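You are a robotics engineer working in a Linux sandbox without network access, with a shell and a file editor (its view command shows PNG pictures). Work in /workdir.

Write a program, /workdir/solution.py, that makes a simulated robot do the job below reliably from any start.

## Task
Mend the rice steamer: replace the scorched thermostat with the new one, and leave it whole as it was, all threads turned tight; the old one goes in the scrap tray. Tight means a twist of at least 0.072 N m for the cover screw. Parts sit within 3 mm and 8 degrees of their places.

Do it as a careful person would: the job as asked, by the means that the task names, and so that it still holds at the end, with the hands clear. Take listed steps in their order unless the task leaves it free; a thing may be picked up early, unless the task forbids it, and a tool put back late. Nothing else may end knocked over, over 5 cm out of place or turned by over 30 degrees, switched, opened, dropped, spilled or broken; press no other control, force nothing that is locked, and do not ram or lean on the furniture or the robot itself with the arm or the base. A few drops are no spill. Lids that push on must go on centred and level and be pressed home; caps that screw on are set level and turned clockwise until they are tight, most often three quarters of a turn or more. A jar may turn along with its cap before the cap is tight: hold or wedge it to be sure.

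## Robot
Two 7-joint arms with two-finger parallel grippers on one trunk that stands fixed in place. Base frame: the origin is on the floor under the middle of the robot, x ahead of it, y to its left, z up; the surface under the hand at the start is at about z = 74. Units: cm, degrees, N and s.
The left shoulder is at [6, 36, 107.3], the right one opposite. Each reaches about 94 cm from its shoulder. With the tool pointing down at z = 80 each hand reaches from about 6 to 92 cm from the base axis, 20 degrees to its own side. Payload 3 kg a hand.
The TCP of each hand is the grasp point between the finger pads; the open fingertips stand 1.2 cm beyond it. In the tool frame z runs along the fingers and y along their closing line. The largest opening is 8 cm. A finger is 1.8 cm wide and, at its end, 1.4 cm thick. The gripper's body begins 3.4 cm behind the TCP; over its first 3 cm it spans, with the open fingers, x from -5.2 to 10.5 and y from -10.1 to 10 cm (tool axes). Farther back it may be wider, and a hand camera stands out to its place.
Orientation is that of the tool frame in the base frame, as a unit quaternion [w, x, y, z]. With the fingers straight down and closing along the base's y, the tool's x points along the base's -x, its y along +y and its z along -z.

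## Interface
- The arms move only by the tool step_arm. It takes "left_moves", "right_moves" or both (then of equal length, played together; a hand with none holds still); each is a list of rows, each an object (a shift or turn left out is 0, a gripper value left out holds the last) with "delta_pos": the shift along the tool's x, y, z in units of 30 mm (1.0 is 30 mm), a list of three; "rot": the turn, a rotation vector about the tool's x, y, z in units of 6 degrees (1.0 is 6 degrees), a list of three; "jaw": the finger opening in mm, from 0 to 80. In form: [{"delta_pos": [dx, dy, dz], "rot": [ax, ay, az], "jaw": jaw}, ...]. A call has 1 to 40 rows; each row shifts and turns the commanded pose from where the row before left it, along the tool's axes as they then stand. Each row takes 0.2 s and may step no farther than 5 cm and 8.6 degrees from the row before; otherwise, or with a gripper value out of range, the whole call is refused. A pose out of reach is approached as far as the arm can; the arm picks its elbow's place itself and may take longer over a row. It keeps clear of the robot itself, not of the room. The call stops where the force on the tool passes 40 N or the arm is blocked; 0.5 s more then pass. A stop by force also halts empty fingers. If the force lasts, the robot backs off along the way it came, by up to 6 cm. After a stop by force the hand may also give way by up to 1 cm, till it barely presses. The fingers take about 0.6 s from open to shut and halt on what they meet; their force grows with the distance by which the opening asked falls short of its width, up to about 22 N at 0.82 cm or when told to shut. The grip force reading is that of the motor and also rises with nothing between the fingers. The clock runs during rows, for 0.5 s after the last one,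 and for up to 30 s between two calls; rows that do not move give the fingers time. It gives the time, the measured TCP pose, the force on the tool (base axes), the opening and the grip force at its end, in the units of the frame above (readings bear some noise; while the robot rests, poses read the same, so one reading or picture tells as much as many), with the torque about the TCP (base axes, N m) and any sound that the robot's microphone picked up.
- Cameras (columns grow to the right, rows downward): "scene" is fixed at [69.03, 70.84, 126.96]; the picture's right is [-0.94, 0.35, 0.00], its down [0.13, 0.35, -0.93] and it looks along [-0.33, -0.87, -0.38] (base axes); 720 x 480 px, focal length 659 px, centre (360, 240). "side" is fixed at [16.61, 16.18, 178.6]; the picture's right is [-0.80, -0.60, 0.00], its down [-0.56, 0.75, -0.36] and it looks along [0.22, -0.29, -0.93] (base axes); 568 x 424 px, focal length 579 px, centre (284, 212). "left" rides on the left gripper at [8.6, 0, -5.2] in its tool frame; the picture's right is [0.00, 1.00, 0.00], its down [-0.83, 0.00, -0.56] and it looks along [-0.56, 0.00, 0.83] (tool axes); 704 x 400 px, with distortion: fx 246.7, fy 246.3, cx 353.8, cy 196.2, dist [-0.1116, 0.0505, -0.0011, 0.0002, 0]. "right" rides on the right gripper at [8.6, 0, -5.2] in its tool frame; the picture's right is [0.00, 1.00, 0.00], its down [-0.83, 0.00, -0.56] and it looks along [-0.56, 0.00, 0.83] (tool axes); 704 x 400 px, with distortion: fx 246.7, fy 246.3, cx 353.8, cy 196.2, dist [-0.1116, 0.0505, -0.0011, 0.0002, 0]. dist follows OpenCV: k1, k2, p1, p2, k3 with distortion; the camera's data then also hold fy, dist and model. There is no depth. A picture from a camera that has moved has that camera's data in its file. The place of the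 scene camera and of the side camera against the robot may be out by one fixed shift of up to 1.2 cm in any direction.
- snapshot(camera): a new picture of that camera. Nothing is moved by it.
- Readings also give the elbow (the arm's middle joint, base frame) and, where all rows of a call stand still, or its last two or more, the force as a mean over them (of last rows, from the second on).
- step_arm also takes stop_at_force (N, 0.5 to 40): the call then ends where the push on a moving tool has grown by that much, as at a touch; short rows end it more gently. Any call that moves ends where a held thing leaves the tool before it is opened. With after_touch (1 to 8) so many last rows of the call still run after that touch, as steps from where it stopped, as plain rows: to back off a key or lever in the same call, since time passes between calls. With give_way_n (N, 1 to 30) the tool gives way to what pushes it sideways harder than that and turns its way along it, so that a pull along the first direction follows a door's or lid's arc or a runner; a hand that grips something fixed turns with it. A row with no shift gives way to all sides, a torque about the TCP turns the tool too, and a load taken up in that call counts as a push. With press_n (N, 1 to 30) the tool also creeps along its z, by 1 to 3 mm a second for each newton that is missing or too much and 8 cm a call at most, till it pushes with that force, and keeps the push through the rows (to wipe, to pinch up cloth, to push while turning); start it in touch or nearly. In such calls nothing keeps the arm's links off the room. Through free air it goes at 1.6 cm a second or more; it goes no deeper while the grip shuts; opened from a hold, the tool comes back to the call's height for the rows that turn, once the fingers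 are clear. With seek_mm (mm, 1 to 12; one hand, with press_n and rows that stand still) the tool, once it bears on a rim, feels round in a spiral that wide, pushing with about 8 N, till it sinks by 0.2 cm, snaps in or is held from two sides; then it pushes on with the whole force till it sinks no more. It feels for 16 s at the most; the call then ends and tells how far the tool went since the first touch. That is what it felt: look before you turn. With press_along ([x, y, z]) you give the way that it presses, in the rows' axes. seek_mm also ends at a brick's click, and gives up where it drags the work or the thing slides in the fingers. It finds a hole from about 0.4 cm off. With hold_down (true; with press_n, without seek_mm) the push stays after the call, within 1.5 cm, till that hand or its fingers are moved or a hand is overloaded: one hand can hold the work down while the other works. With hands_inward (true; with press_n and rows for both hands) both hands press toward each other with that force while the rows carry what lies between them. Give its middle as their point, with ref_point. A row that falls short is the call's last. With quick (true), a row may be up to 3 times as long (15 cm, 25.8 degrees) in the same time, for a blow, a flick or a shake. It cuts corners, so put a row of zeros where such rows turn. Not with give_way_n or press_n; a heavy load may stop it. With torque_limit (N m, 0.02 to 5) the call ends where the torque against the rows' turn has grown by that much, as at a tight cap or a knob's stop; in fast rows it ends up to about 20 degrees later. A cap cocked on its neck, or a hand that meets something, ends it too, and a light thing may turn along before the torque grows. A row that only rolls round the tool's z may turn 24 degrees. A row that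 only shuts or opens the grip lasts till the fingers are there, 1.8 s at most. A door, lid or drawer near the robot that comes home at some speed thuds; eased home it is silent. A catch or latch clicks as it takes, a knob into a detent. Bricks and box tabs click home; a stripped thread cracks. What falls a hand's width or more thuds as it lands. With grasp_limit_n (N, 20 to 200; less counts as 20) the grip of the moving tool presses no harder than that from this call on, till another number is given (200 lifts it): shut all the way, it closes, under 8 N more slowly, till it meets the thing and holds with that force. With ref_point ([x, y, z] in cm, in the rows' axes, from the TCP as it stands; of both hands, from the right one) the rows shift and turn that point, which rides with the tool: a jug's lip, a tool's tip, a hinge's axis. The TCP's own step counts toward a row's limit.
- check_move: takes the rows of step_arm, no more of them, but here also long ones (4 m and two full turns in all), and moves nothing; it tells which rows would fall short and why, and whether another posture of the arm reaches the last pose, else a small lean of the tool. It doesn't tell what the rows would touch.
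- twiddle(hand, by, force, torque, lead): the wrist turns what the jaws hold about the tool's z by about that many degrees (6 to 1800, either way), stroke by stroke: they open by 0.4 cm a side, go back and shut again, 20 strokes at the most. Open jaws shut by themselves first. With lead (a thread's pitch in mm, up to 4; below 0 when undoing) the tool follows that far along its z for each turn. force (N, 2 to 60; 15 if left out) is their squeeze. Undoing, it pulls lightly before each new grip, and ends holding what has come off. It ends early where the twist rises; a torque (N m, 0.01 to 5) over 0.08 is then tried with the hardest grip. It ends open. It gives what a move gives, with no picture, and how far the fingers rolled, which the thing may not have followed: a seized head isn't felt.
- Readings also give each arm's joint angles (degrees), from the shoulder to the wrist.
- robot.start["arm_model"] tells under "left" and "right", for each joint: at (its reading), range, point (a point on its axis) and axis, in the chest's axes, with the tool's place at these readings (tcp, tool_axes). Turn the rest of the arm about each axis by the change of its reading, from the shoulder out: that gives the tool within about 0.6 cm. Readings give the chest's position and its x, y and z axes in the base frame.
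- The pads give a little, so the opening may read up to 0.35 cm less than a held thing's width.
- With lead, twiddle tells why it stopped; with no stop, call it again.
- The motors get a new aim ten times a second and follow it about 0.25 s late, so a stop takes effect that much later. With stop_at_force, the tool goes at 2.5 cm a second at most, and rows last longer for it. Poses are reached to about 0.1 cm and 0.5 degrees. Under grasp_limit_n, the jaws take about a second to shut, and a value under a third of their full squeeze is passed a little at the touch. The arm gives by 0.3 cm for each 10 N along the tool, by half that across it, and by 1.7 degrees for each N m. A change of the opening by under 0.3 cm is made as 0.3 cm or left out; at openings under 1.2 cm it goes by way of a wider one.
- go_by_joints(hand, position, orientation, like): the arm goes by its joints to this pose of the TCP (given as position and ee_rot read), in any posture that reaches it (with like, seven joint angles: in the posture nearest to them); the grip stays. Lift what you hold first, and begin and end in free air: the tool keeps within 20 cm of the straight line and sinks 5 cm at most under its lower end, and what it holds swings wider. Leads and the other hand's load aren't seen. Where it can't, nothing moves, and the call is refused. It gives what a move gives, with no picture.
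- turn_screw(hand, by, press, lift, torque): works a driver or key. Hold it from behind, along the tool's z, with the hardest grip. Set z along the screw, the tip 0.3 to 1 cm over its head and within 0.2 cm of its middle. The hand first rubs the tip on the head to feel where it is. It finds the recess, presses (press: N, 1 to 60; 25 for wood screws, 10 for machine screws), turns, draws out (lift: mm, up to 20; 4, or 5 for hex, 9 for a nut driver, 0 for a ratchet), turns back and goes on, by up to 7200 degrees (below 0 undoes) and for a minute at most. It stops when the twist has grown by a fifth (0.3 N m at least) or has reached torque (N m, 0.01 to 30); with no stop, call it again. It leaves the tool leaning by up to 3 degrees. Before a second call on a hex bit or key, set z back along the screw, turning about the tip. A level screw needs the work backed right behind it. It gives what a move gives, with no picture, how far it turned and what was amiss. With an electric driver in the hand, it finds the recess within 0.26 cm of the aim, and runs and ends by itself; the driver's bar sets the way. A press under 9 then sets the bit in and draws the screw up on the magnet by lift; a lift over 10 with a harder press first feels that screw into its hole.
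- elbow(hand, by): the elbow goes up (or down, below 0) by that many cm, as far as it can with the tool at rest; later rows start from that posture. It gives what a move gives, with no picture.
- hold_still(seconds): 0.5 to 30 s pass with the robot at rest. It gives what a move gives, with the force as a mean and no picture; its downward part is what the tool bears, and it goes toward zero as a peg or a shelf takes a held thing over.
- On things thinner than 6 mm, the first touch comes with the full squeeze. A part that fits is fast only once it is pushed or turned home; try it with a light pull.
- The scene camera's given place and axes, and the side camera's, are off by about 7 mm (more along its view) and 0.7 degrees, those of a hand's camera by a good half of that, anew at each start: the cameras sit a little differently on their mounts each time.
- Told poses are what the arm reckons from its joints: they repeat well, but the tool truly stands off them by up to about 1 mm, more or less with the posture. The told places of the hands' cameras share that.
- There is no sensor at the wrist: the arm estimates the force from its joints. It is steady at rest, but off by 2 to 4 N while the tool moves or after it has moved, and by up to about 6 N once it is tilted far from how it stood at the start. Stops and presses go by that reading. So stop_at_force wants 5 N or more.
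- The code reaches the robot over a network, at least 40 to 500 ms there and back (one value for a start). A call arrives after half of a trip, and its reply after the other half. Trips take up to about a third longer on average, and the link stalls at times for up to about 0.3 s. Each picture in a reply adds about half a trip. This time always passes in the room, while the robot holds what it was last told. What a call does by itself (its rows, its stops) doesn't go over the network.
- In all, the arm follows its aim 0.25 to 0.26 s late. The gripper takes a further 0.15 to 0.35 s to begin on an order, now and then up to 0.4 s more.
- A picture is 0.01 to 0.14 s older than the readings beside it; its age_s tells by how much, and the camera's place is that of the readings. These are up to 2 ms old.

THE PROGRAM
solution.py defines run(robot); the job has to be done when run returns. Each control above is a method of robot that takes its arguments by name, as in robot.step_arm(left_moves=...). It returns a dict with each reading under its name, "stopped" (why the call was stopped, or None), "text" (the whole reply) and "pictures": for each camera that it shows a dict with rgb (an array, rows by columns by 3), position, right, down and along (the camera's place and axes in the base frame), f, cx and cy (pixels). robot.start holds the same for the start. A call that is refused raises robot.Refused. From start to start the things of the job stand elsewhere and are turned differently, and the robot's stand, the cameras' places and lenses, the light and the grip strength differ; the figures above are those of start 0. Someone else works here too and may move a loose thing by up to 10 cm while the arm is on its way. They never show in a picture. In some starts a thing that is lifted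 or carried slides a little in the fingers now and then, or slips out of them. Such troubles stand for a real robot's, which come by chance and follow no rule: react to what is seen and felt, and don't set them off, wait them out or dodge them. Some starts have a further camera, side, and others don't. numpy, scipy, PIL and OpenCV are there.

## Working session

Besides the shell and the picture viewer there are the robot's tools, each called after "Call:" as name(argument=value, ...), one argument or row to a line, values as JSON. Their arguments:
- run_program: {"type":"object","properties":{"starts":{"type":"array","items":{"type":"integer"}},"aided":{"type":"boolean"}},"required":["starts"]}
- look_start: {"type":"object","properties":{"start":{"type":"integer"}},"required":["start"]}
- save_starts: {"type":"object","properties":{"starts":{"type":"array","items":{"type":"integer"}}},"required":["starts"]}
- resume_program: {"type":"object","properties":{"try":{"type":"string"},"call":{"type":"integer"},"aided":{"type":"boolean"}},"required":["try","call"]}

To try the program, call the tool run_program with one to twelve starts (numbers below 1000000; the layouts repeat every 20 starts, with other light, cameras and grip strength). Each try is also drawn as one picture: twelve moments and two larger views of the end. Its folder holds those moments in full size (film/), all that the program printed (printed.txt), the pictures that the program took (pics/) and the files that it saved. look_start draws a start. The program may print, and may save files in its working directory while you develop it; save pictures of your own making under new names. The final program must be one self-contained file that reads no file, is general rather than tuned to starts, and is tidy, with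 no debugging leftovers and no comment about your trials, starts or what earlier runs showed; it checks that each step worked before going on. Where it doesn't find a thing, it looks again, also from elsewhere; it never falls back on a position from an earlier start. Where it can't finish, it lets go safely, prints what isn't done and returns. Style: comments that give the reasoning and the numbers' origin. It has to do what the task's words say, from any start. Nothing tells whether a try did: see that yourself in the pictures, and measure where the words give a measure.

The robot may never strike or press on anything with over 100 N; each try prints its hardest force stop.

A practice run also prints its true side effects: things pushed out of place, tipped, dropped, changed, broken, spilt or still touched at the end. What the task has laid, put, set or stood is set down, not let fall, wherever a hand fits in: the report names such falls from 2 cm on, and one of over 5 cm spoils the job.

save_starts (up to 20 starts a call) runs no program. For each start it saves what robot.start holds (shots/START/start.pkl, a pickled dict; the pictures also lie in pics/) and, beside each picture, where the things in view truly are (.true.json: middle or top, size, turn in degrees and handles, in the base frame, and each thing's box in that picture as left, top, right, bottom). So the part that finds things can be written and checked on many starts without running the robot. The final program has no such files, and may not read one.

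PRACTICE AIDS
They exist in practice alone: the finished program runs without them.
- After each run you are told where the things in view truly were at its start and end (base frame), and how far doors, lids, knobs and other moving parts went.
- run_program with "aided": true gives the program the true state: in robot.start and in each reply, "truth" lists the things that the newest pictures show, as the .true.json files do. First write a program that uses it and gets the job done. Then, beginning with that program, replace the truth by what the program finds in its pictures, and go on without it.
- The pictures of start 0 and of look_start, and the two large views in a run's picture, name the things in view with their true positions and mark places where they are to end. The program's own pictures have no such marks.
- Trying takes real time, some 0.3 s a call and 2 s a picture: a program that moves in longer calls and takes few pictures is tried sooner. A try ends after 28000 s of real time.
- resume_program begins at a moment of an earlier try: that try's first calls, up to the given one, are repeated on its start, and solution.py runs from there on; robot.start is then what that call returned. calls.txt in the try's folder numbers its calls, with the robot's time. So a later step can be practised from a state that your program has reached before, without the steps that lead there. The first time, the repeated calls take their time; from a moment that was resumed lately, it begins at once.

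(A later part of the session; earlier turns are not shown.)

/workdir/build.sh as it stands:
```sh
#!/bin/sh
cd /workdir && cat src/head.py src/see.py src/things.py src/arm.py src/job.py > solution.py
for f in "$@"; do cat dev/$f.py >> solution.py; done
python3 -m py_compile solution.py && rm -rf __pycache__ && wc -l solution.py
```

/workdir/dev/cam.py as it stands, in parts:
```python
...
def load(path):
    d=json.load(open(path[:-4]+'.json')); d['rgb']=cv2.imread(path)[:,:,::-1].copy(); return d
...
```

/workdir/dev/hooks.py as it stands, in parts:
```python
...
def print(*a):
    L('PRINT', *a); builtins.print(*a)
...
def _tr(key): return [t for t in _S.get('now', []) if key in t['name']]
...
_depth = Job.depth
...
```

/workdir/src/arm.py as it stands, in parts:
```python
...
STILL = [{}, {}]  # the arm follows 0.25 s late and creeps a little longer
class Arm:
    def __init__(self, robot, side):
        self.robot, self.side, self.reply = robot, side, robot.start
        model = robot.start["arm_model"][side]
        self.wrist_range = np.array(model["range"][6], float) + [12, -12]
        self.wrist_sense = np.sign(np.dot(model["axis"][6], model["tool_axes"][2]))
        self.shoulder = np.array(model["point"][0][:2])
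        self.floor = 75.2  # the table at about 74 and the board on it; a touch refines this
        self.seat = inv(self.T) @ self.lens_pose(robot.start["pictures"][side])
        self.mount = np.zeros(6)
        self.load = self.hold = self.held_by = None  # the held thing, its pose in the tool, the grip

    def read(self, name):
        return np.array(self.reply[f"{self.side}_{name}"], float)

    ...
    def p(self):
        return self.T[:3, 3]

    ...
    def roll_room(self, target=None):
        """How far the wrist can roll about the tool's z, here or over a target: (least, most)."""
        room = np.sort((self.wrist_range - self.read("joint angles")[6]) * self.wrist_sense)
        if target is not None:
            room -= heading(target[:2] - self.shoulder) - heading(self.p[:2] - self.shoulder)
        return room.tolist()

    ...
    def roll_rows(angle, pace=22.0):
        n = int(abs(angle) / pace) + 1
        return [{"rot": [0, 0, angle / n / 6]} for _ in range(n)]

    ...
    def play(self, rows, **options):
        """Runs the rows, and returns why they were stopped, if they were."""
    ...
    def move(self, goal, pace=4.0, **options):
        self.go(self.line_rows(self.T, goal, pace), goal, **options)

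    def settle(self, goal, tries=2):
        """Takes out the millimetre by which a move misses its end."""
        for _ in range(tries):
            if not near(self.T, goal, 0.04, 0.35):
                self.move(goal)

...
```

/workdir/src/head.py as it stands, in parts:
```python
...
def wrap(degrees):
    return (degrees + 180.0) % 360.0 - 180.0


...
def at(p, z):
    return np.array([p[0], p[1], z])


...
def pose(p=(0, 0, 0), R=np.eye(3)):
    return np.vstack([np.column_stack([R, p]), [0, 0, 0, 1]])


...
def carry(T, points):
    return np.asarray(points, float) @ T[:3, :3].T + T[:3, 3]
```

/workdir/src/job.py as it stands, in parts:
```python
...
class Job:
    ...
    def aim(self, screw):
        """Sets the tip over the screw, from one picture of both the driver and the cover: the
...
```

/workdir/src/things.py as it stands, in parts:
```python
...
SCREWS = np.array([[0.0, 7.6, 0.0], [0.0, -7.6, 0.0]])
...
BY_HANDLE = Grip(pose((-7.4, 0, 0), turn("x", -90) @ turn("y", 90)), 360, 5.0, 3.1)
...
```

```bash
cd /workdir && cat > dev/mkstate.py <<'E'
# usage: mkstate.py RUN START PKLPREFIX  -> dev/st.py (restores the job's state for a resumed try)
import sys,glob,pickle,numpy as np
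run,s,pre=sys.argv[1],int(sys.argv[2]),sys.argv[3]
F=sorted(glob.glob('/workdir/runs/%s_start%d/v*.pkl'%(run,s))); k=[i for i,f in enumerate(F) if '/'+pre in f][0]
D=[pickle.load(open(f,'rb')) for f in F[:k+1]]
arms={}
for d in D: arms[d['side']]={a:(d[a].tolist() if isinstance(d[a],np.ndarray) else d[a] if d[a] is None or isinstance(d[a],str) else float(d[a])) for a in('seat','mount','floor','hold','load')}
things={k:(None if T is None else T.tolist()) for k,T in D[-1]['things'].items()}
site=[d['things']['steamer'] for d in D if 'survey' in str(F[D.index(d)] if 0 else '') or d['things']['steamer'] is not None][0][:3,3].tolist()
model=pickle.load(open('/workdir/shots/%d/start.pkl'%(s%20),'rb'))['arm_model']
open('/workdir/dev/st.py','w').write('''
_ST=%r
def _init(self, robot, side):
    self.robot, self.side, self.reply = robot, side, robot.start
    model = _ST['model'][side]
    self.wrist_range = np.array(model["range"][6], float) + [12, -12]
    self.wrist_sense = np.sign(np.dot(model["axis"][6], model["tool_axes"][2]))
    self.shoulder = np.array(model["point"][0][:2])
    a=_ST['arms'][side]; self.floor=a['floor']; self.seat=np.array(a['seat']); self.mount=np.array(a['mount'])
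    self.load = self.held_by = None; self.hold=None if a['hold'] is None else np.array(a['hold'])
Arm.__init__=_init
def restore(robot, other_load=False):
    job=Job(robot); _S['job']=job
    for k,T in _ST['things'].items(): getattr(job,k).T=None if T is None else np.array(T)
    job.site=at(_ST['site'],0)
    for arm in (job.left,job.right):
        arm.reply=robot.step_arm(**{arm.side+'_moves':[{}]})
        n=_ST['arms'][arm.side]['load']
        if n and (arm.side==_ST['last'] or other_load):
            arm.load=[t for t in vars(job).values() if isinstance(t,Thing) and t.name==n][0]
            arm.held_by=BY_HANDLE if n=='screwdriver' and arm.side=='left' else arm.load.grip
    return job
'''%dict(arms=arms,things=things,site=site,model=model,last=D[-1]['side']))
E
python3 dev/mkstate.py 026 10 v035 && cat > dev/x1.py <<'E'
def _scr(i):
    S=sorted([t for t in _tr('cover screw')],key=lambda t:-t['centre'][1])
    S=[t for t in S if (t['centre'][1]>_S['job'].cover.p[1])==(i==0)]
    return S[0]['yaw'] if S else np.nan
def run(robot):
    job=restore(robot); left=job.left; screw=SCREWS[1]
    try:
      for dx,dy in ((0,0),(-0.1,0),(0,0.1),(0.1,0),(0,-0.1),(-0.1,0.1),(-0.2,0),(0,0.2),(-0.2,0.2),(0,0)):
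        tip=job.aim(screw)
        goal=left.T@pose((dx,dy,0)); left.move(goal); left.settle(goal,1)
        p0=carry(left.T,tip); o=[]
        left.play([{}]+STILL,press_n=8.0,ref_point=tip.tolist()); y0=_scr(1)
        o.append('%d'%round(100*_depth(job,tip)))
        for k in range(9):
            left.play(left.roll_rows(-13.0)+[{}],press_n=8.0,ref_point=tip.tolist())
            o.append('%d(%.0f)'%(round(100*_depth(job,tip)),wrap(_scr(1)-y0)))
        builtins.print((dx,dy),'tip',tip,'at',p0,'->',carry(left.T,tip),'F',left.read('wrist_force'),'scr0',y0,' '.join(o))
        left.play(left.roll_rows(100.0,12)+STILL,press_n=8.0,ref_point=tip.tolist(),torque_limit=0.3)
        left.play(left.roll_rows(-3.0)+[{}, {"delta_pos": [0, 0, -0.28]}, {}]+left.roll_rows(left.roll_room()[1]+3)+STILL)
    except Exception: builtins.print(traceback.format_exc())
E
./build.sh hooks st x1
```

```text
1180 solution.py
```

Call:
resume_program(
  try="026_start10",
  call=131,
  aided=true,
)

```text
start 10: the program ran to its end; ended at 473 s after 169 calls; force stops 0; side effects: rc driver is still touched; picture: runs/027_start10/film.png
truly, at the start (base frame, cm): new thermostat middle [52.2, -8.7, 77.1], turned 78.0 degrees; rice steamer bottom cover middle [47.8, 8.5, 90.7], turned -90.0 degrees; cover screw middle [47.8, 16.1, 89.9], turned -90.0 degrees; cover screw middle [47.8, 0.9, 89.9], turned -90.0 degrees; scrap top [37.8, -17.0, 75.6], turned -90.0 degrees; rice steamer leaflet middle [76.1, -14.0, 87.3], turned -96.0 degrees; upturned rice steamer middle [46.7, 8.5, 82.9], turned -90.0 degrees; scrap tray middle [37.8, -17.0, 76.6], turned -90.0 degrees; rice steamer job board middle [44.8, 8.5, 75.1], turned -90.0 degrees
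truly, at the end (base frame, cm): new thermostat middle [52.2, -8.7, 77.1], turned 78.0 degrees; rice steamer bottom cover middle [47.9, 8.4, 90.7], turned -90.0 degrees; cover screw middle [47.9, 16.0, 90.3], turned 153.0 degrees; cover screw middle [47.8, 0.8, 89.9], turned -118.0 degrees; scrap top [37.8, -17.0, 75.6], turned -90.0 degrees; stubby screwdriver middle [48.4, 0.8, 95.8], turned 63.0 degrees; upturned rice steamer middle [46.8, 8.4, 82.9], turned -90.0 degrees; rice steamer job board middle [44.8, 8.5, 75.1], turned -90.0 degrees; scrap tray middle [37.8, -17.0, 76.6], turned -90.0 degrees; rice steamer leaflet middle [76.1, -14.0, 87.3], turned -96.0 degrees
(0, 0) tip [-0.19  0.    7.57] at [48.04  0.93 15.91] -> [48.2   0.8  15.25] F [ 3.4 -1.1  6.9] scr0 -90.0 40 39(0) 40(1) 40(1) 40(2) 40(2) 39(3) 35(3) 35(3) 35(3)
(-0.1, 0) tip [-0.08 -0.02  7.57] at [47.88  0.92 15.6 ] -> [47.78  0.95 15.02] F [-2.5  0.3  6.9] scr0 -88.0 23 19(0) 19(1) 19(1) 10(1) 10(7) 10(20) 10(33) 11(46) 12(59)
(0, 0.1) tip [-0.33  0.01  7.57] at [47.86  0.76 15.57] -> [47.97  0.59 15.24] F [ 0.4 -1.7  7.4] scr0 -118.0 41 38(0) 38(0) 39(0) 39(0) 39(0) 36(0) 36(0) 36(0) 34(0)
(0.1, 0) tip [-0.32 -0.02  7.57] at [48.    0.74 15.63] -> [47.85  1.   14.99] F [-3.4  4.8  9.5] scr0 -118.0 17 17(0) 8(0) 7(10) 8(23) 10(36) 10(50) 8(63) 8(76) 9(89)
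(0, -0.1) tip [-0.44  0.01  7.57] at [48.07  0.86 15.52] -> [48.19  0.72 15.23] F [ 0.8 -0.4  8.8] scr0 -118.0 37 38(0) 37(0) 38(0) 37(0) 36(0) 33(0) 34(0) 32(0) 33(0)
(-0.1, 0.1) tip [-0.47 -0.    7.57] at [47.84  0.9  15.55] -> [47.83  0.87 14.99] F [-1.7  2.4 11.1] scr0 -118.0 16 18(0) 7(0) 7(10) 5(23) 8(36) 7(49) 9(63) 8(76) 9(89)
(-0.2, 0) tip [-0.45 -0.01  7.57] at [47.89  1.04 15.65] -> [47.86  0.95 14.97] F [-1.8 -1.3  8.8] scr0 -118.0 36 23(0) 7(0) 6(10) 6(23) 7(36) 8(49) 8(63) 10(76) 7(89)
(0, 0.2) tip [-0.46 -0.01  7.57] at [47.73  0.71 15.65] -> [47.83  0.86 14.99] F [-0.5  4.1  7.6] scr0 -119.0 16 16(0) 6(0) 6(11) 10(25) 6(38) 5(51) 6(64) 9(78) 9(91)
(-0.2, 0.2) tip [-0.49 -0.03  7.57] at [47.67  0.9  15.55] -> [47.77  0.85 14.99] F [ 0.7 -0.8  9.2] scr0 -118.0 18 15(0) 9(0) 8(10) 9(22) 7(36) 6(49) 5(62) 9(75) 9(88)
(0, 0) tip [-0.42 -0.04  7.57] at [47.93  0.77 15.61] -> [47.87  0.92 14.94] F [-3.5  3.1 10. ] scr0 -119.0 16 17(0) 9(0) 7(11) 7(24) 6(37) 7(51) 7(64) 8(77) 4(90)
```

```bash
cd /workdir && grep -E "AIM|n3 .*screw" runs/027_start10/log.txt | cut -c1-200
```

```text
  275   AIM tip [-0.19  0.    7.57] screw [47.98  0.91 14.9 ] cover yaw 0.2
  278     l  n3 [48.11  0.75 22.87] y120.7 F [-0.7  0.3  4.5] Tz -0.01 gap 3.1 J7 -194.9  screw [47.9, 16.1, 90.3] y153.0 t0 ; screw [47.8, 0.9, 89.9] y-90.0 t0 ; screw [48.4, 1.0, 95.3] y38.0 t83  
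  295   AIM tip [-0.08 -0.02  7.57] screw [47.87  0.88 14.9 ] cover yaw -0.1
  298     l  n3 [47.8  0.9 22.7] y118.6 F [-3.4  2.   9. ] Tz 0.14 gap 3.1 J7 -197.3  screw [47.9, 16.1, 90.3] y152.0 t0 ; screw [47.7, 0.9, 89.9] y-88.0 t0 ; screw [48.1, 1.1, 95.1] y34.0 t84  
  315   AIM tip [-0.33  0.01  7.57] screw [47.92  0.85 14.9 ] cover yaw -0.1
  319     l  n3 [48.02  0.43 22.87] y119.0 F [-0.8  1.7  7.6] Tz -0.02 gap 3.1 J7 -196.0  screw [47.9, 16.1, 90.3] y152.0 t0 ; screw [47.8, 0.9, 89.9] y-118.0 t0 ; screw [48.3, 0.7, 95.3] y49.0 t83  
  335   AIM tip [-0.32 -0.02  7.57] screw [47.91  0.86 14.9 ] cover yaw -0.1
  339     l  n3 [48.06  0.5  22.64] y118.2 F [-2.7  3.5 10.8] Tz 0.13 gap 3.1 J7 -197.0  screw [47.9, 16.0, 90.3] y152.0 t0 ; screw [47.8, 0.9, 89.9] y-118.0 t0 ; screw [48.3, 0.8, 95.1] y61.0 t84  
  355   AIM tip [-0.44  0.01  7.57] screw [47.94  0.85 14.9 ] cover yaw -0.1
  359     l  n3 [48.32  0.42 22.84] y119.1 F [-0.3  1.5  8.9] Tz 0.02 gap 3.1 J7 -195.9  screw [47.9, 16.0, 90.3] y153.0 t0 ; screw [47.8, 0.8, 89.9] y-118.0 t0 ; screw [48.5, 0.8, 95.3] y63.0 t83  
  376   AIM tip [-0.47 -0.    7.57] screw [47.95  0.83 14.9 ] cover yaw 0.1
  379     l  n3 [48.1   0.42 22.63] y118.4 F [ 0.3 -1.3  5.8] Tz -0.14 gap 3.1 J7 -197.0  screw [47.9, 16.0, 90.3] y153.0 t0 ; screw [47.8, 0.8, 89.9] y-118.0 t0 ; screw [48.3, 0.8, 95.1] y63.0 t84  
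  395   AIM tip [-0.45 -0.01  7.57] screw [47.93  0.82 14.9 ] cover yaw -0.0
  399     l  n3 [48.15  0.65 22.83] y118.2 F [-2.   1.4  9.6] Tz 0.02 gap 3.1 J7 -197.8  screw [47.9, 16.0, 90.3] y153.0 t0 ; screw [47.8, 0.8, 89.9] y-118.0 t0 ; screw [48.3, 1.0, 95.3] y66.0 t84  
  416   AIM tip [-0.46 -0.01  7.57] screw [47.94  0.83 14.9 ] cover yaw -0.0
  419     l  n3 [48.06  0.34 22.63] y118.8 F [1.4 0.1 4.3] Tz 0.03 gap 3.1 J7 -195.8  screw [47.9, 16.0, 90.3] y153.0 t0 ; screw [47.8, 0.8, 89.9] y-119.0 t0 ; screw [48.3, 0.7, 95.1] y64.0 t83  
  436   AIM tip [-0.49 -0.03  7.57] screw [47.96  0.8  14.9 ] cover yaw 0.1
  439     l  n3 [48.02  0.42 22.65] y117.7 F [ 1.6 -0.3  6.4] Tz -0.07 gap 3.1 J7 -197.4  screw [47.9, 16.0, 90.3] y153.0 t0 ; screw [47.8, 0.8, 89.9] y-118.0 t0 ; screw [48.2, 0.7, 95.1] y57.0 t83  
  457   AIM tip [-0.42 -0.04  7.57] screw [47.93  0.79 14.9 ] cover yaw -0.0
  459     l  n3 [48.1   0.32 22.63] y118.0 F [-1.8 -0.8  6.6] Tz -0.04 gap 3.1 J7 -197.0  screw [47.9, 16.0, 90.3] y153.0 t0 ; screw [47.8, 0.8, 89.9] y-119.0 t0 ; screw [48.3, 0.7, 95.1] y63.0 t83  
```

```bash
cd /workdir && awk '$1>=630 && $1<=775' runs/026_start11/log.txt | cut -c1-230 | grep -v -E "LOOK|settle/move|feel_in/move" | head -70
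```

```text
  631     r put_in/pick/lift n5 [ 58.71 -13.2    2.99] y90.3 F [-0.2 -0.1 -0.3] Tz 0.0 gap 3.67 J7 -31.2  new th [58.7, -13.2, 77.9] y16.0 t0  
  633     r pick/lift/move n5 [ 58.63 -13.24   5.25] y90.3 F [-0.8  0.  -1.8] Tz 0.05 gap 3.67 J7 -32.4  new th [58.6, -13.2, 80.1] y16.0 t0  
  638     r put_in/hover/travel n19 [52.78  3.48 17.79] y0.3 F [-0.4 -0.9 -0.3] Tz 0.14 gap 3.67 J7 59.5  new th [52.6, 3.6, 92.7] y-74.0 t0  
  638   SPOT steamer [52.83  3.49 14.6 ] y0.1 l0.0 moved 0.07 [0.81, 0.81, 0.73, 0.61, 0.66, 0.6, 0.02] 0.6s upturn [51.8, 3.5, 82.9] y-90.0 t0
  644     r seat/feel_in/touch n12 [52.95  3.44 13.03] y0.1 F [-1.  -0.9  0.3] Tz 0.08 gap 3.67 J7 62.6  new th [52.8, 3.5, 87.9] y-74.0 t0 STOP in row 5 the force on the tool changed by as muc 
  645     r seat/feel_in/touch n9 [52.94  3.45 13.05] y0.1 F [-1.9 -2.  -0.7] Tz 0.07 gap 3.67 J7 62.5  new th [52.8, 3.5, 87.9] y-74.0 t1 STOP in row 2 the force on the tool changed by as muc 
  651     r seat/feel_in/touch n12 [52.94  3.33 13.09] y0.1 F [-0.8 -0.1  0. ] Tz 0.0 gap 3.67 J7 62.3  new th [52.8, 3.4, 88.0] y-74.0 t1 STOP in row 6 the force on the tool changed by as muc 
  653     r seat/feel_in/touch n9 [52.93  3.36 13.09] y0.1 F [ 1.8 -1.2  1.4] Tz 0.06 gap 3.67 J7 62.4  new th [52.8, 3.5, 88.0] y-74.0 t1 STOP in row 3 the force on the tool changed by as muc 
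  659     r seat/feel_in/touch n12 [52.88  3.67 13.23] y-0.3 F [-0.5 -1.1 -1.4] Tz 0.08 gap 3.67 J7 62.8  new th [52.7, 3.7, 88.1] y-75.0 t3 STOP in row 4 the force on the tool changed by as muc 
  660     r seat/feel_in/touch n10 [52.96  3.47 13.02] y-0.0 F [ 0.6 -1.9  1.3] Tz 0.03 gap 3.67 J7 62.3  new th [52.8, 3.6, 87.9] y-75.0 t3 STOP in row 3 the force on the tool changed by as muc 
  662     r seat/feel_in/touch n9 [52.93  3.51 13.06] y0.1 F [-0.7 -0.4  1.2] Tz -0.02 gap 3.67 J7 62.2  new th [52.8, 3.6, 88.0] y-75.0 t4 STOP in row 3 the force on the tool changed by as muc 
  668     r seat/feel_in/touch n11 [52.95  3.46 13.02] y0.1 F [-0.2 -0.8 -0.2] Tz -0.12 gap 3.67 J7 62.4  new th [52.8, 3.5, 87.9] y-75.0 t4 STOP in row 5 the force on the tool changed by as muc 
  669     r seat/feel_in/touch n9 [53.    3.43 12.95] y-0.3 F [ 0.4 -0.2  0.4] Tz -0.04 gap 3.67 J7 62.5  new th [52.9, 3.5, 87.8] y-75.0 t4 STOP in row 2 the force on the tool changed by as muc 
  675     r seat/feel_in/touch n11 [52.71  3.52 13.15] y-0.1 F [-2.8 -0.7 -0.3] Tz 0.08 gap 3.67 J7 62.1  new th [52.6, 3.6, 88.0] y-75.0 t6 STOP in row 4 the force on the tool changed by as muc 
  676     r seat/feel_in/touch n10 [52.75  3.53 13.14] y0.2 F [-1.5  0.  -0.9] Tz 0.08 gap 3.67 J7 62.0  new th [52.6, 3.6, 88.0] y-75.0 t6 STOP in row 2 the force on the tool changed by as muc 
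  681     r seat/feel_in/touch n12 [52.84  3.5  13.06] y0.8 F [-2.2 -1.4 -1.1] Tz 0.09 gap 3.67 J7 61.1  new th [52.7, 3.6, 88.0] y-75.0 t8 STOP in row 6 the force on the tool changed by as muc 
  682     r seat/feel_in/touch n9 [52.89  3.46 13.03] y0.8 F [-0.6 -0.3  0.2] Tz 0.05 gap 3.67 J7 61.2  new th [52.8, 3.5, 87.9] y-75.0 t8 STOP in row 2 the force on the tool changed by as muc 
  688     r seat/feel_in/touch n11 [52.95  3.4  12.94] y-0.5 F [0.7 1.1 0.2] Tz 0.08 gap 3.67 J7 62.2  new th [52.9, 3.5, 87.8] y-77.0 t8 STOP in row 5 the force on the tool changed by as muc 
  690     r seat/feel_in/touch n8 [52.94  3.41 12.95] y-0.5 F [-0.2  0.3  0.1] Tz 0.06 gap 3.67 J7 62.1  new th [52.8, 3.5, 87.9] y-77.0 t9 STOP in row 2 the force on the tool changed by as muc 
  696     r seat/feel_in/touch n11 [52.76  3.23 13.19] y-0.0 F [-0.9  1.1 -0.3] Tz 0.0 gap 3.67 J7 61.5  new th [52.7, 3.3, 88.1] y-76.0 t8 STOP in row 5 the force on the tool changed by as muc 
  697     r seat/feel_in/touch n10 [52.9   3.27 13.14] y-0.0 F [-0.5  0.  -0.6] Tz 0.1 gap 3.67 J7 61.4  new th [52.8, 3.3, 88.0] y-76.0 t8 STOP in row 3 the force on the tool changed by as muc 
  699     r seat/feel_in/touch n9 [52.8   3.26 13.16] y-0.0 F [-1.2 -0.4  0.8] Tz 0.07 gap 3.67 J7 61.4  new th [52.7, 3.3, 88.0] y-76.0 t8 STOP in row 3 the force on the tool changed by as muc 
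  704     r seat/feel_in/touch n11 [52.79  3.77 13.26] y-0.0 F [-0.7 -1.3 -0.6] Tz 0.06 gap 3.67 J7 61.3  new th [52.7, 3.9, 88.1] y-76.0 t9 STOP in row 3 the force on the tool changed by as muc 
  706     r seat/feel_in/touch n10 [52.82  3.76 13.25] y-0.0 F [-1.1  0.4  0.9] Tz 0.11 gap 3.67 J7 61.2  new th [52.7, 3.8, 88.1] y-76.0 t9 STOP in row 3 the force on the tool changed by as muc 
  711     r set_aside/set_down/travel n22 [ 53.96 -22.42   4.69] y90.3 F [-2.1  0.5 -1.6] Tz 0.03 gap 3.67 J7 -34.6  new th [53.9, -22.3, 79.6] y14.0 t9  
  715     r set_aside/set_down/touch n22 [ 53.85 -22.43   2.5 ] y90.2 F [-0.8  0.5  1.4] Tz 0.07 gap 3.67 J7 -32.4  new th [53.8, -22.3, 77.4] y14.0 t9 STOP in row 1 the force on the tool changed by as muc 
  716     r set_aside/set_down/touch n11 [ 53.88 -22.43   2.42] y90.2 F [-1.5  0.9  0.9] Tz 0.05 gap 3.65 J7 -32.4  new th [53.8, -22.3, 77.3] y14.0 t6 STOP in row 3 the force on the tool changed by as muc 
  718     r set_down/release/jaws n2 [ 53.88 -22.42   2.43] y90.2 F [-1.5  0.9  1.2] Tz 0.05 gap 4.77 J7 -32.4    
  719     r set_down/release/move n5 [ 53.78 -22.39   7.92] y90.2 F [-1.3  0.2 -1.3] Tz -0.05 gap 4.77 J7 -38.1    
  719 PRINT Trying again: the new thermostat does not go into its seat.
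  721     r put_in/pick/jaws n2 [ 53.79 -22.39   7.91] y90.2 F [-1.1  0.1 -1.3] Tz -0.05 gap 4.77 J7 -38.1    
  725     r pick/hover/travel n18 [ 53.92 -22.46   7.68] y-45.0 F [-2.7  0.1  0.1] Tz 0.1 gap 4.77 J7 32.8    
  725   SPOT new thermostat [ 53.81 -22.55   0.  ] y0.2 l0.0 moved 0.14 [0.96] 0.0s new th [53.8, -22.5, 77.1] y14.0 t0
  728     r lift/grasp/move n3 [ 53.76 -22.62   4.69] y-44.9 F [-0.7  0.5 -0.9] Tz 0.08 gap 4.77 J7 28.7    
  732     r lift/grasp/move n7 [ 53.75 -22.56   2.23] y-44.9 F [-0.9  0.1 -0.2] Tz 0.02 gap 4.77 J7 25.8    
  735     r lift/grasp/jaws n2 [ 53.89 -22.57   2.24] y-44.4 F [0.3 0.2 0.3] Tz 0.01 gap 3.65 J7 24.9    
  736     r put_in/pick/lift n5 [ 53.83 -22.53   2.96] y-44.4 F [ 0.1  1.2 -0.4] Tz 0.04 gap 3.65 J7 26.3  new th [53.8, -22.5, 77.9] y14.0 t0  
  738     r pick/lift/move n5 [ 53.89 -22.57   5.3 ] y-44.4 F [ 0.  -0.2 -1.2] Tz -0.02 gap 3.65 J7 28.8  new th [53.8, -22.5, 80.2] y14.0 t0  
  743     r put_in/hover/travel n19 [52.91  3.51 17.65] y-0.0 F [ 0.2  0.8 -1.1] Tz 0.11 gap 3.65 J7 62.4  new th [52.8, 3.6, 92.6] y59.0 t0  
  743   SPOT steamer [52.81  3.52 14.6 ] y0.2 l0.0 moved 0.03 [0.81, 0.81, 0.57, 0.61, 0.61, 0.55, 0.58] 0.6s upturn [51.8, 3.5, 82.9] y-90.0 t0
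  751     r seat/feel_in/touch n11 [52.92  3.44 12.19] y0.1 F [-2.7  0.   0.1] Tz 0.02 gap 3.65 J7 64.7  new th [52.8, 3.5, 87.2] y59.0 t1 STOP in row 9 the force on the tool changed by as muc 
  752     r seat/feel_in/touch n5 [52.91  3.45 12.19] y0.1 F [-2.3 -0.2  0.4] Tz 0.02 gap 3.65 J7 64.7  new th [52.8, 3.6, 87.2] y59.0 t1 STOP in row 2 the force on the tool changed by as muc 
  754     r seat/release/jaws n2 [52.91  3.45 12.19] y0.1 F [-2.8  0.1  0.1] Tz 0.03 gap 4.77 J7 64.7    
  756     r seat/release/move n5 [52.85  3.47 17.68] y0.1 F [-1.5 -0.6  0.8] Tz 0.02 gap 4.77 J7 61.3    
  756    FIT put_in/seat [52.81  3.56 10.  ] y45.2 l0.0 q 0.49 d [0.05 0.1  0.  ] [0.   0.   0.04] 
  756 STEP put_back_spring [] floors 75.19 75.23
  760     r make_way/park/travel n16 [ 49.9  -36.05  28.06] y-0.0 F [-0.6  0.9 -0.3] Tz 0.02 gap 4.77 J7 -13.4    
  764     l put_back_spring/hover/travel n15 [52.88  3.38 18.66] y0.2 F [0.8 1.6 0.8] Tz 0.18 gap 2.39 J7 39.7  spring [53.0, 3.4, 93.1] y-89.0 t0  
  764   SPOT steamer [52.77  3.51 14.6 ] y0.1 l0.0 moved 0.05 [0.87] 0.1s upturn [51.8, 3.5, 82.9] y-90.0 t0
  773     l put_back_spring/feel_in/touch n11 [52.74  3.5  13.18] y0.3 F [ 0.  -0.5  0.4] Tz 0.33 gap 2.39 J7 41.9  spring [52.8, 3.5, 87.6] y-89.0 t0 STOP in row 9 the force on the tool changed by as muc 
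  774     l put_back_spring/feel_in/touch n5 [52.79  3.48 13.17] y0.3 F [-0.8 -0.1 -1. ] Tz 0.24 gap 2.39 J7 41.9  spring [52.9, 3.5, 87.6] y-89.0 t0 STOP in row 3 the force on the tool changed by as muc 
```

```bash
cd /workdir && awk '$1>=960' runs/026_start11/log.txt | grep -E "stroke n|feels|DEPTH" | sed 's/screw \[/[/g' | cut -c1-220 | sed -n '12,75p'
```

```text
 1030     l tighten/feels_tight n3 [52.95 11.   22.44] y58.1 F [-2.   1.2  6.4] Tz -0.09 gap 3.13 J7 87.2  [52.9, 11.1, 90.0] y-24.0 t0 ; [52.9, -4.1, 90.3] y122.0 t0 ; [53.3, 10.9, 95.1] y-29.0 t84  
 1032     l tighten/feels_tight n3 [52.96 10.98 22.44] y52.0 F [-2.8  0.9  8.7] Tz 0.07 gap 3.13 J7 81.2  [52.9, 11.1, 90.0] y-30.0 t0 ; [52.9, -4.1, 90.3] y122.0 t0 ; [53.2, 10.8, 95.1] y-36.0 t84  
 1033     l tighten/feels_tight n3 [52.97 10.95 22.44] y46.1 F [-1.7  1.4  7.7] Tz 0.04 gap 3.13 J7 75.4  [52.9, 11.1, 90.0] y-36.0 t0 ; [52.9, -4.1, 90.3] y122.0 t0 ; [53.2, 10.8, 95.1] y-42.0 t84  
 1035     l tighten/feels_tight n3 [52.96 10.98 22.44] y40.0 F [-2.8  2.   8.8] Tz -0.07 gap 3.13 J7 69.1  [52.9, 11.1, 90.0] y-42.0 t0 ; [52.9, -4.1, 90.3] y122.0 t0 ; [53.2, 10.8, 95.1] y-49.0 t84  
 1036     l tighten/feels_tight n3 [52.9  10.97 22.43] y34.0 F [-0.5  0.7  6.8] Tz -0.02 gap 3.13 J7 63.4  [52.9, 11.1, 90.0] y-48.0 t0 ; [52.9, -4.1, 90.3] y122.0 t0 ; [53.1, 10.7, 95.1] y-52.0 t84  
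 1037     l tighten/feels_tight n3 [52.91 10.95 22.43] y28.2 F [-0.1  1.8  7. ] Tz 0.01 gap 3.13 J7 57.7  [52.9, 11.1, 90.0] y-54.0 t0 ; [52.9, -4.1, 90.3] y122.0 t0 ; [53.1, 10.7, 95.1] y-58.0 t84  
 1039     l tighten/feels_tight n3 [52.94 10.97 22.42] y21.8 F [-0.8  0.   5.6] Tz -0.19 gap 3.13 J7 51.1  [52.9, 11.1, 90.0] y-60.0 t0 ; [52.9, -4.1, 90.3] y122.0 t0 ; [53.1, 10.7, 95.1] y-68.0 t84  
 1040     l tighten/feels_tight n3 [52.98 10.94 22.4 ] y15.9 F [-0.8  1.3  9. ] Tz -0.11 gap 3.13 J7 45.4  [52.9, 11.1, 90.0] y-66.0 t0 ; [52.9, -4.1, 90.3] y122.0 t0 ; [53.1, 10.7, 95.1] y-76.0 t84  
 1042     l tighten/feels_tight n3 [52.9  10.95 22.42] y10.0 F [ 0.6 -0.3  7.7] Tz 0.08 gap 3.13 J7 39.5  [52.9, 11.1, 90.0] y-72.0 t0 ; [52.9, -4.1, 90.3] y122.0 t0 ; [53.0, 10.7, 95.1] y-79.0 t84  
 1043     l tighten/feels_tight n3 [52.93 10.92 22.42] y4.1 F [1.4 1.4 8.9] Tz 0.12 gap 3.13 J7 33.6  [52.9, 11.1, 90.0] y-78.0 t0 ; [52.9, -4.1, 90.3] y122.0 t0 ; [53.0, 10.6, 95.1] y-88.0 t84  
 1044     l tighten/feels_tight n3 [52.88 10.91 22.42] y-1.8 F [-0.9  1.2  7.4] Tz 0.03 gap 3.13 J7 27.8  [52.9, 11.1, 90.0] y-84.0 t0 ; [52.9, -4.1, 90.3] y122.0 t0 ; [52.9, 10.6, 95.1] y-91.0 t84  
 1046     l tighten/feels_tight n3 [52.89 10.92 22.42] y-8.3 F [-0.2  0.8  7. ] Tz -0.1 gap 3.13 J7 21.3  [52.9, 11.1, 90.0] y-90.0 t0 ; [52.9, -4.1, 90.3] y122.0 t0 ; [52.9, 10.6, 95.1] y-99.0 t84  
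 1047     l tighten/feels_tight n3 [52.9  10.9  22.41] y-14.1 F [0.1 0.8 9.4] Tz -0.02 gap 3.13 J7 15.5  [52.9, 11.1, 90.0] y-96.0 t0 ; [52.9, -4.1, 90.3] y122.0 t0 ; [52.8, 10.6, 95.1] y-106.0 t84  
 1047   DEPTH 0.12
 1060     l tighten/stroke n26 [52.89 11.19 22.34] y166.0 F [ 0.  -0.3  6.4] Tz 0.2 gap 3.13 J7 -164.2  [52.9, 11.1, 89.9] y-5.0 t0 ; [52.9, -4.1, 90.3] y122.0 t0 ; [53.0, 11.5, 95.0] y76.0 t84  
 1060   DEPTH 0.05
 1073     l tighten/stroke n26 [52.93 10.96 22.33] y-23.2 F [ 1.  -1.   0.3] Tz 0.18 gap 3.11 J7 6.1  [52.9, 11.1, 89.9] y-105.0 t0 ; [52.9, -4.1, 90.3] y122.0 t0 ; [52.8, 10.7, 95.0] y-109.0 t84 STOP in row 1 the torque
 1074     l tighten/feels_tight n3 [52.95 10.94 22.33] y-29.3 F [-0.7  0.   8.8] Tz 0.21 gap 3.11 J7 0.0  [52.9, 11.1, 89.9] y-105.0 t0 ; [52.9, -4.1, 90.3] y122.0 t0 ; [52.8, 10.7, 95.0] y-117.0 t84  
 1076     l tighten/feels_tight n3 [52.91 10.92 22.33] y-34.7 F [ 0.5 -0.3  8.5] Tz 0.64 gap 3.11 J7 -5.2  [52.9, 11.1, 89.9] y-108.0 t0 ; [52.9, -4.1, 90.3] y122.0 t0 ; [52.7, 10.7, 95.0] y-121.0 t84  
 1077     l tighten/feels_tight n3 [52.91 10.96 22.33] y-40.5 F [ 1.4 -1.8  8.4] Tz 0.61 gap 3.11 J7 -11.5  [52.9, 11.1, 89.9] y-114.0 t0 ; [52.9, -4.1, 90.3] y122.0 t0 ; [52.7, 10.8, 95.0] y-125.0 t84  
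 1077   DEPTH 0.04
 1104     l tighten/stroke n26 [52.83 -4.   22.72] y147.6 F [ 1.3 -1.   9.9] Tz 0.11 gap 3.11 J7 -156.0  [52.9, -4.1, 90.3] y-113.0 t0 ; [53.0, -3.7, 95.4] y58.0 t84  
 1104   DEPTH 0.49
 1116     l tighten/stroke n23 [52.73 -4.06 22.67] y178.5 F [1.  0.4 0.3] Tz 0.11 gap 3.11 J7 -127.6  [52.9, 11.1, 89.9] y-114.0 t0 ; [52.9, -4.1, 90.2] y95.0 t0 ; [52.8, -3.7, 95.4] y88.0 t84 STOP in row 2 the torque gr
 1118     l tighten/feels_tight n3 [52.75 -4.09 22.67] y172.5 F [ 0.2 -0.1  8.1] Tz 0.06 gap 3.11 J7 -133.1  [52.9, 11.1, 89.9] y-114.0 t0 ; [52.9, -4.1, 90.2] y90.0 t0 ; [52.9, -3.7, 95.4] y82.0 t84  
 1119     l tighten/feels_tight n3 [52.75 -4.14 22.67] y166.3 F [-1.6  2.2  8.9] Tz 0.02 gap 3.11 J7 -138.6  [52.9, 11.1, 89.9] y-114.0 t0 ; [52.9, -4.1, 90.2] y84.0 t0 ; [52.9, -3.8, 95.4] y76.0 t83  
 1121     l tighten/feels_tight n3 [52.77 -4.09 22.67] y160.5 F [-0.5  0.8  8.3] Tz 0.12 gap 3.11 J7 -144.4  [52.9, 11.1, 89.9] y-114.0 t0 ; [52.9, -4.1, 90.2] y78.0 t0 ; [52.9, -3.7, 95.4] y70.0 t84  
 1122     l tighten/feels_tight n3 [52.77 -4.13 22.66] y154.3 F [-0.5  3.2 10.2] Tz 0.07 gap 3.11 J7 -149.7  [52.9, 11.1, 89.9] y-114.0 t0 ; [52.9, -4.1, 90.2] y72.0 t0 ; [53.0, -3.8, 95.4] y65.0 t83  
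 1124     l tighten/feels_tight n3 [52.84 -4.16 22.66] y148.6 F [-1.1  1.6  9.2] Tz 0.23 gap 3.11 J7 -155.2  [52.9, 11.1, 89.9] y-114.0 t0 ; [52.9, -4.1, 90.2] y67.0 t0 ; [53.1, -3.8, 95.4] y64.0 t83  
 1125     l tighten/feels_tight n3 [52.84 -4.12 22.66] y142.3 F [-2.1 -0.2  7.7] Tz 0.15 gap 3.11 J7 -161.2  [52.9, 11.1, 89.9] y-114.0 t0 ; [52.9, -4.1, 90.2] y60.0 t0 ; [53.1, -3.8, 95.4] y57.0 t83  
 1126     l tighten/feels_tight n3 [52.85 -4.15 22.66] y136.5 F [-1.5  0.2  5.8] Tz -0.03 gap 3.11 J7 -166.5  [52.9, 11.1, 89.9] y-114.0 t0 ; [52.9, -4.1, 90.2] y55.0 t0 ; [53.1, -3.9, 95.4] y52.0 t83  
 1128     l tighten/feels_tight n3 [52.85 -4.2  22.66] y130.3 F [-1.5  3.2  8.5] Tz 0.01 gap 3.11 J7 -171.9  [52.9, 11.1, 89.9] y-114.0 t0 ; [52.9, -4.1, 90.2] y48.0 t0 ; [53.2, -3.9, 95.4] y48.0 t83  
 1129     l tighten/feels_tight n3 [52.86 -4.21 22.66] y124.5 F [-1.4  2.1  7. ] Tz 0.17 gap 3.11 J7 -177.3  [52.9, 11.1, 89.9] y-114.0 t0 ; [52.9, -4.1, 90.2] y42.0 t0 ; [53.2, -4.0, 95.4] y43.0 t83  
 1131     l tighten/feels_tight n3 [52.88 -4.21 22.66] y118.4 F [-0.7  2.8  9.4] Tz 0.08 gap 3.11 J7 -183.1  [52.9, 11.1, 89.9] y-114.0 t0 ; [52.9, -4.1, 90.2] y36.0 t0 ; [53.2, -4.0, 95.3] y38.0 t83  
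 1132     l tighten/feels_tight n3 [52.89 -4.26 22.66] y112.4 F [-0.8  0.6  5.8] Tz 0.06 gap 3.11 J7 -188.4  [52.9, 11.1, 89.9] y-114.0 t0 ; [52.9, -4.1, 90.2] y31.0 t0 ; [53.2, -4.0, 95.4] y34.0 t83  
 1133     l tighten/feels_tight n3 [52.9  -4.24 22.65] y106.3 F [-1.8  0.9  6.5] Tz 0.31 gap 3.11 J7 -194.3  [52.9, 11.1, 89.9] y-114.0 t0 ; [52.9, -4.1, 90.2] y24.0 t0 ; [53.3, -4.1, 95.3] y27.0 t83  
 1135     l tighten/feels_tight n3 [52.9  -4.25 22.65] y100.6 F [-2.3 -1.   7.3] Tz 0.12 gap 3.11 J7 -199.4  [52.9, 11.1, 89.9] y-114.0 t0 ; [52.9, -4.1, 90.2] y19.0 t0 ; [53.3, -4.1, 95.3] y22.0 t83  
 1135   DEPTH 0.42
 1149     l tighten/stroke n25 [52.95 -4.14 22.61] y118.2 F [0.3 2.2 8.3] Tz 0.09 gap 3.11 J7 -184.3  [52.9, 11.1, 89.9] y-114.0 t0 ; [52.9, -4.1, 90.2] y128.0 t0 ; [53.3, -3.9, 95.3] y38.0 t84  
 1149   DEPTH 0.38
 1164     l tighten/stroke n26 [52.93 -4.12 22.56] y119.3 F [ 2.1 -0.2  6.9] Tz 0.03 gap 3.11 J7 -183.7  [52.9, 11.1, 89.9] y-114.0 t0 ; [52.9, -4.1, 90.1] y-139.0 t0 ; [53.3, -3.9, 95.2] y37.0 t84  
 1164   DEPTH 0.33
 1173     l tighten/stroke n26 [52.89 -4.2  22.54] y32.2 F [1.4 0.1 1.5] Tz 0.3 gap 3.11 J7 76.0  [52.9, 11.1, 89.9] y-114.0 t0 ; [52.9, -4.1, 90.1] y-136.0 t0 ; [53.1, -4.4, 95.2] y-50.0 t83 STOP in row 4 the torque gre
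 1175     l tighten/feels_tight n3 [52.91 -4.22 22.54] y26.2 F [-1.6  1.8  8.5] Tz 0.27 gap 3.11 J7 70.4  [52.9, 11.1, 89.9] y-114.0 t0 ; [52.9, -4.1, 90.1] y-141.0 t0 ; [53.1, -4.5, 95.2] y-56.0 t84  
 1176     l tighten/feels_tight n3 [52.91 -4.25 22.54] y19.9 F [-0.9  1.3  5.7] Tz 0.33 gap 3.11 J7 64.3  [52.9, 11.1, 89.9] y-114.0 t0 ; [52.9, -4.1, 90.1] y-147.0 t0 ; [53.1, -4.5, 95.2] y-62.0 t84  
 1178     l tighten/feels_tight n3 [52.93 -4.2  22.53] y14.0 F [-2.4  2.4  9.1] Tz 0.25 gap 3.11 J7 58.2  [52.9, 11.1, 89.9] y-114.0 t0 ; [52.9, -4.1, 90.1] y-153.0 t0 ; [53.0, -4.5, 95.2] y-71.0 t83  
 1179     l tighten/feels_tight n3 [52.93 -4.26 22.53] y8.1 F [-3.3 -0.3  7.7] Tz 0.21 gap 3.11 J7 53.0  [52.9, 11.1, 89.9] y-114.0 t0 ; [52.9, -4.1, 90.1] y-159.0 t0 ; [53.0, -4.6, 95.2] y-76.0 t84  
 1180     l tighten/feels_tight n3 [52.92 -4.3  22.53] y1.9 F [-1.7  1.4  8.2] Tz 0.28 gap 3.11 J7 47.1  [52.9, 11.1, 89.9] y-114.0 t0 ; [52.9, -4.1, 90.1] y-165.0 t0 ; [53.0, -4.6, 95.2] y-81.0 t84  
 1182     l tighten/feels_tight n3 [52.89 -4.26 22.53] y-3.8 F [0.2 1.1 7.3] Tz 0.27 gap 3.11 J7 41.5  [52.9, 11.1, 89.9] y-114.0 t0 ; [52.9, -4.1, 90.1] y-171.0 t0 ; [52.9, -4.6, 95.2] y-86.0 t84  
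 1183     l tighten/feels_tight n3 [52.88 -4.25 22.51] y-10.0 F [1.1 0.9 8.3] Tz 0.22 gap 3.11 J7 35.3  [52.9, 11.1, 89.9] y-114.0 t0 ; [52.9, -4.1, 90.1] y-177.0 t0 ; [52.9, -4.5, 95.2] y-92.0 t84  
 1184     l tighten/feels_tight n3 [52.89 -4.29 22.51] y-15.9 F [1.6 0.  8. ] Tz 0.17 gap 3.11 J7 29.7  [52.9, 11.1, 89.9] y-114.0 t0 ; [52.9, -4.1, 90.1] y177.0 t0 ; [52.8, -4.6, 95.2] y-99.0 t84  
 1186     l tighten/feels_tight n3 [52.84 -4.24 22.51] y-21.7 F [ 2.1 -0.2  7.3] Tz 0.11 gap 3.11 J7 24.1  [52.9, 11.1, 89.9] y-114.0 t0 ; [52.9, -4.1, 90.1] y171.0 t0 ; [52.8, -4.5, 95.2] y-101.0 t84  
 1187     l tighten/feels_tight n3 [52.85 -4.29 22.5 ] y-28.1 F [ 1.7 -0.3  8.4] Tz 0.12 gap 3.11 J7 18.1  [52.9, 11.1, 89.9] y-114.0 t0 ; [52.9, -4.1, 90.1] y165.0 t0 ; [52.7, -4.5, 95.2] y-109.0 t84  
 1189     l tighten/feels_tight n3 [52.84 -4.25 22.5 ] y-34.0 F [ 2.  -0.4  5.5] Tz 0.0 gap 3.11 J7 12.1  [52.9, 11.1, 89.9] y-114.0 t0 ; [52.9, -4.1, 90.1] y159.0 t0 ; [52.7, -4.5, 95.2] y-114.0 t84  
 1190     l tighten/feels_tight n3 [52.86 -4.27 22.5 ] y-40.0 F [0.6 1.2 9.2] Tz 0.04 gap 3.11 J7 6.3  [52.9, 11.1, 89.9] y-114.0 t0 ; [52.9, -4.1, 90.1] y153.0 t0 ; [52.7, -4.5, 95.2] y-123.0 t84  
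 1192     l tighten/feels_tight n3 [52.82 -4.26 22.51] y-46.1 F [ 1.4 -0.6  7.3] Tz 0.1 gap 3.11 J7 0.8  [52.9, 11.1, 89.9] y-114.0 t0 ; [52.9, -4.1, 90.1] y147.0 t0 ; [52.6, -4.4, 95.2] y-126.0 t84  
 1193     l tighten/feels_tight n3 [52.81 -4.25 22.51] y-52.0 F [2.7 1.2 8.2] Tz 0.09 gap 3.11 J7 -4.9  [52.9, 11.1, 89.9] y-114.0 t0 ; [52.9, -4.1, 90.1] y141.0 t0 ; [52.6, -4.4, 95.2] y-132.0 t84  
 1194     l tighten/feels_tight n3 [52.81 -4.24 22.51] y-57.9 F [0.3 0.9 6.7] Tz 0.11 gap 3.11 J7 -10.9  [52.9, 11.1, 89.9] y-114.0 t0 ; [52.9, -4.1, 90.1] y135.0 t0 ; [52.6, -4.4, 95.2] y-138.0 t84  
 1194   DEPTH 0.28
 1205     l tighten/stroke n26 [52.95 -4.08 22.46] y122.1 F [-0.3 -0.7  4.6] Tz -0.05 gap 3.11 J7 -181.6  [52.9, -4.1, 90.0] y-135.0 t0 ; [53.3, -3.9, 95.1] y39.0 t84  
 1205   DEPTH 0.23
 1213     l tighten/stroke n26 [52.97 -4.19 22.42] y35.0 F [-0.4  1.5  0.6] Tz 0.37 gap 3.11 J7 78.6  [52.9, 11.1, 89.9] y-114.0 t0 ; [52.9, -4.1, 90.0] y-132.0 t0 ; [53.2, -4.4, 95.2] y-49.0 t84 STOP in row 4 the torque
 1215     l tighten/feels_tight n3 [52.96 -4.22 22.42] y29.1 F [-0.8  2.   9.7] Tz 0.34 gap 3.11 J7 73.0  [52.9, 11.1, 89.9] y-114.0 t0 ; [52.9, -4.1, 90.0] y-137.0 t0 ; [53.1, -4.5, 95.1] y-54.0 t84  
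 1216     l tighten/feels_tight n3 [52.98 -4.22 22.41] y22.8 F [-0.6  1.5 10.1] Tz 0.24 gap 3.11 J7 66.9  [52.9, 11.1, 89.9] y-114.0 t0 ; [52.9, -4.1, 90.0] y-144.0 t0 ; [53.1, -4.5, 95.1] y-62.0 t84  
```

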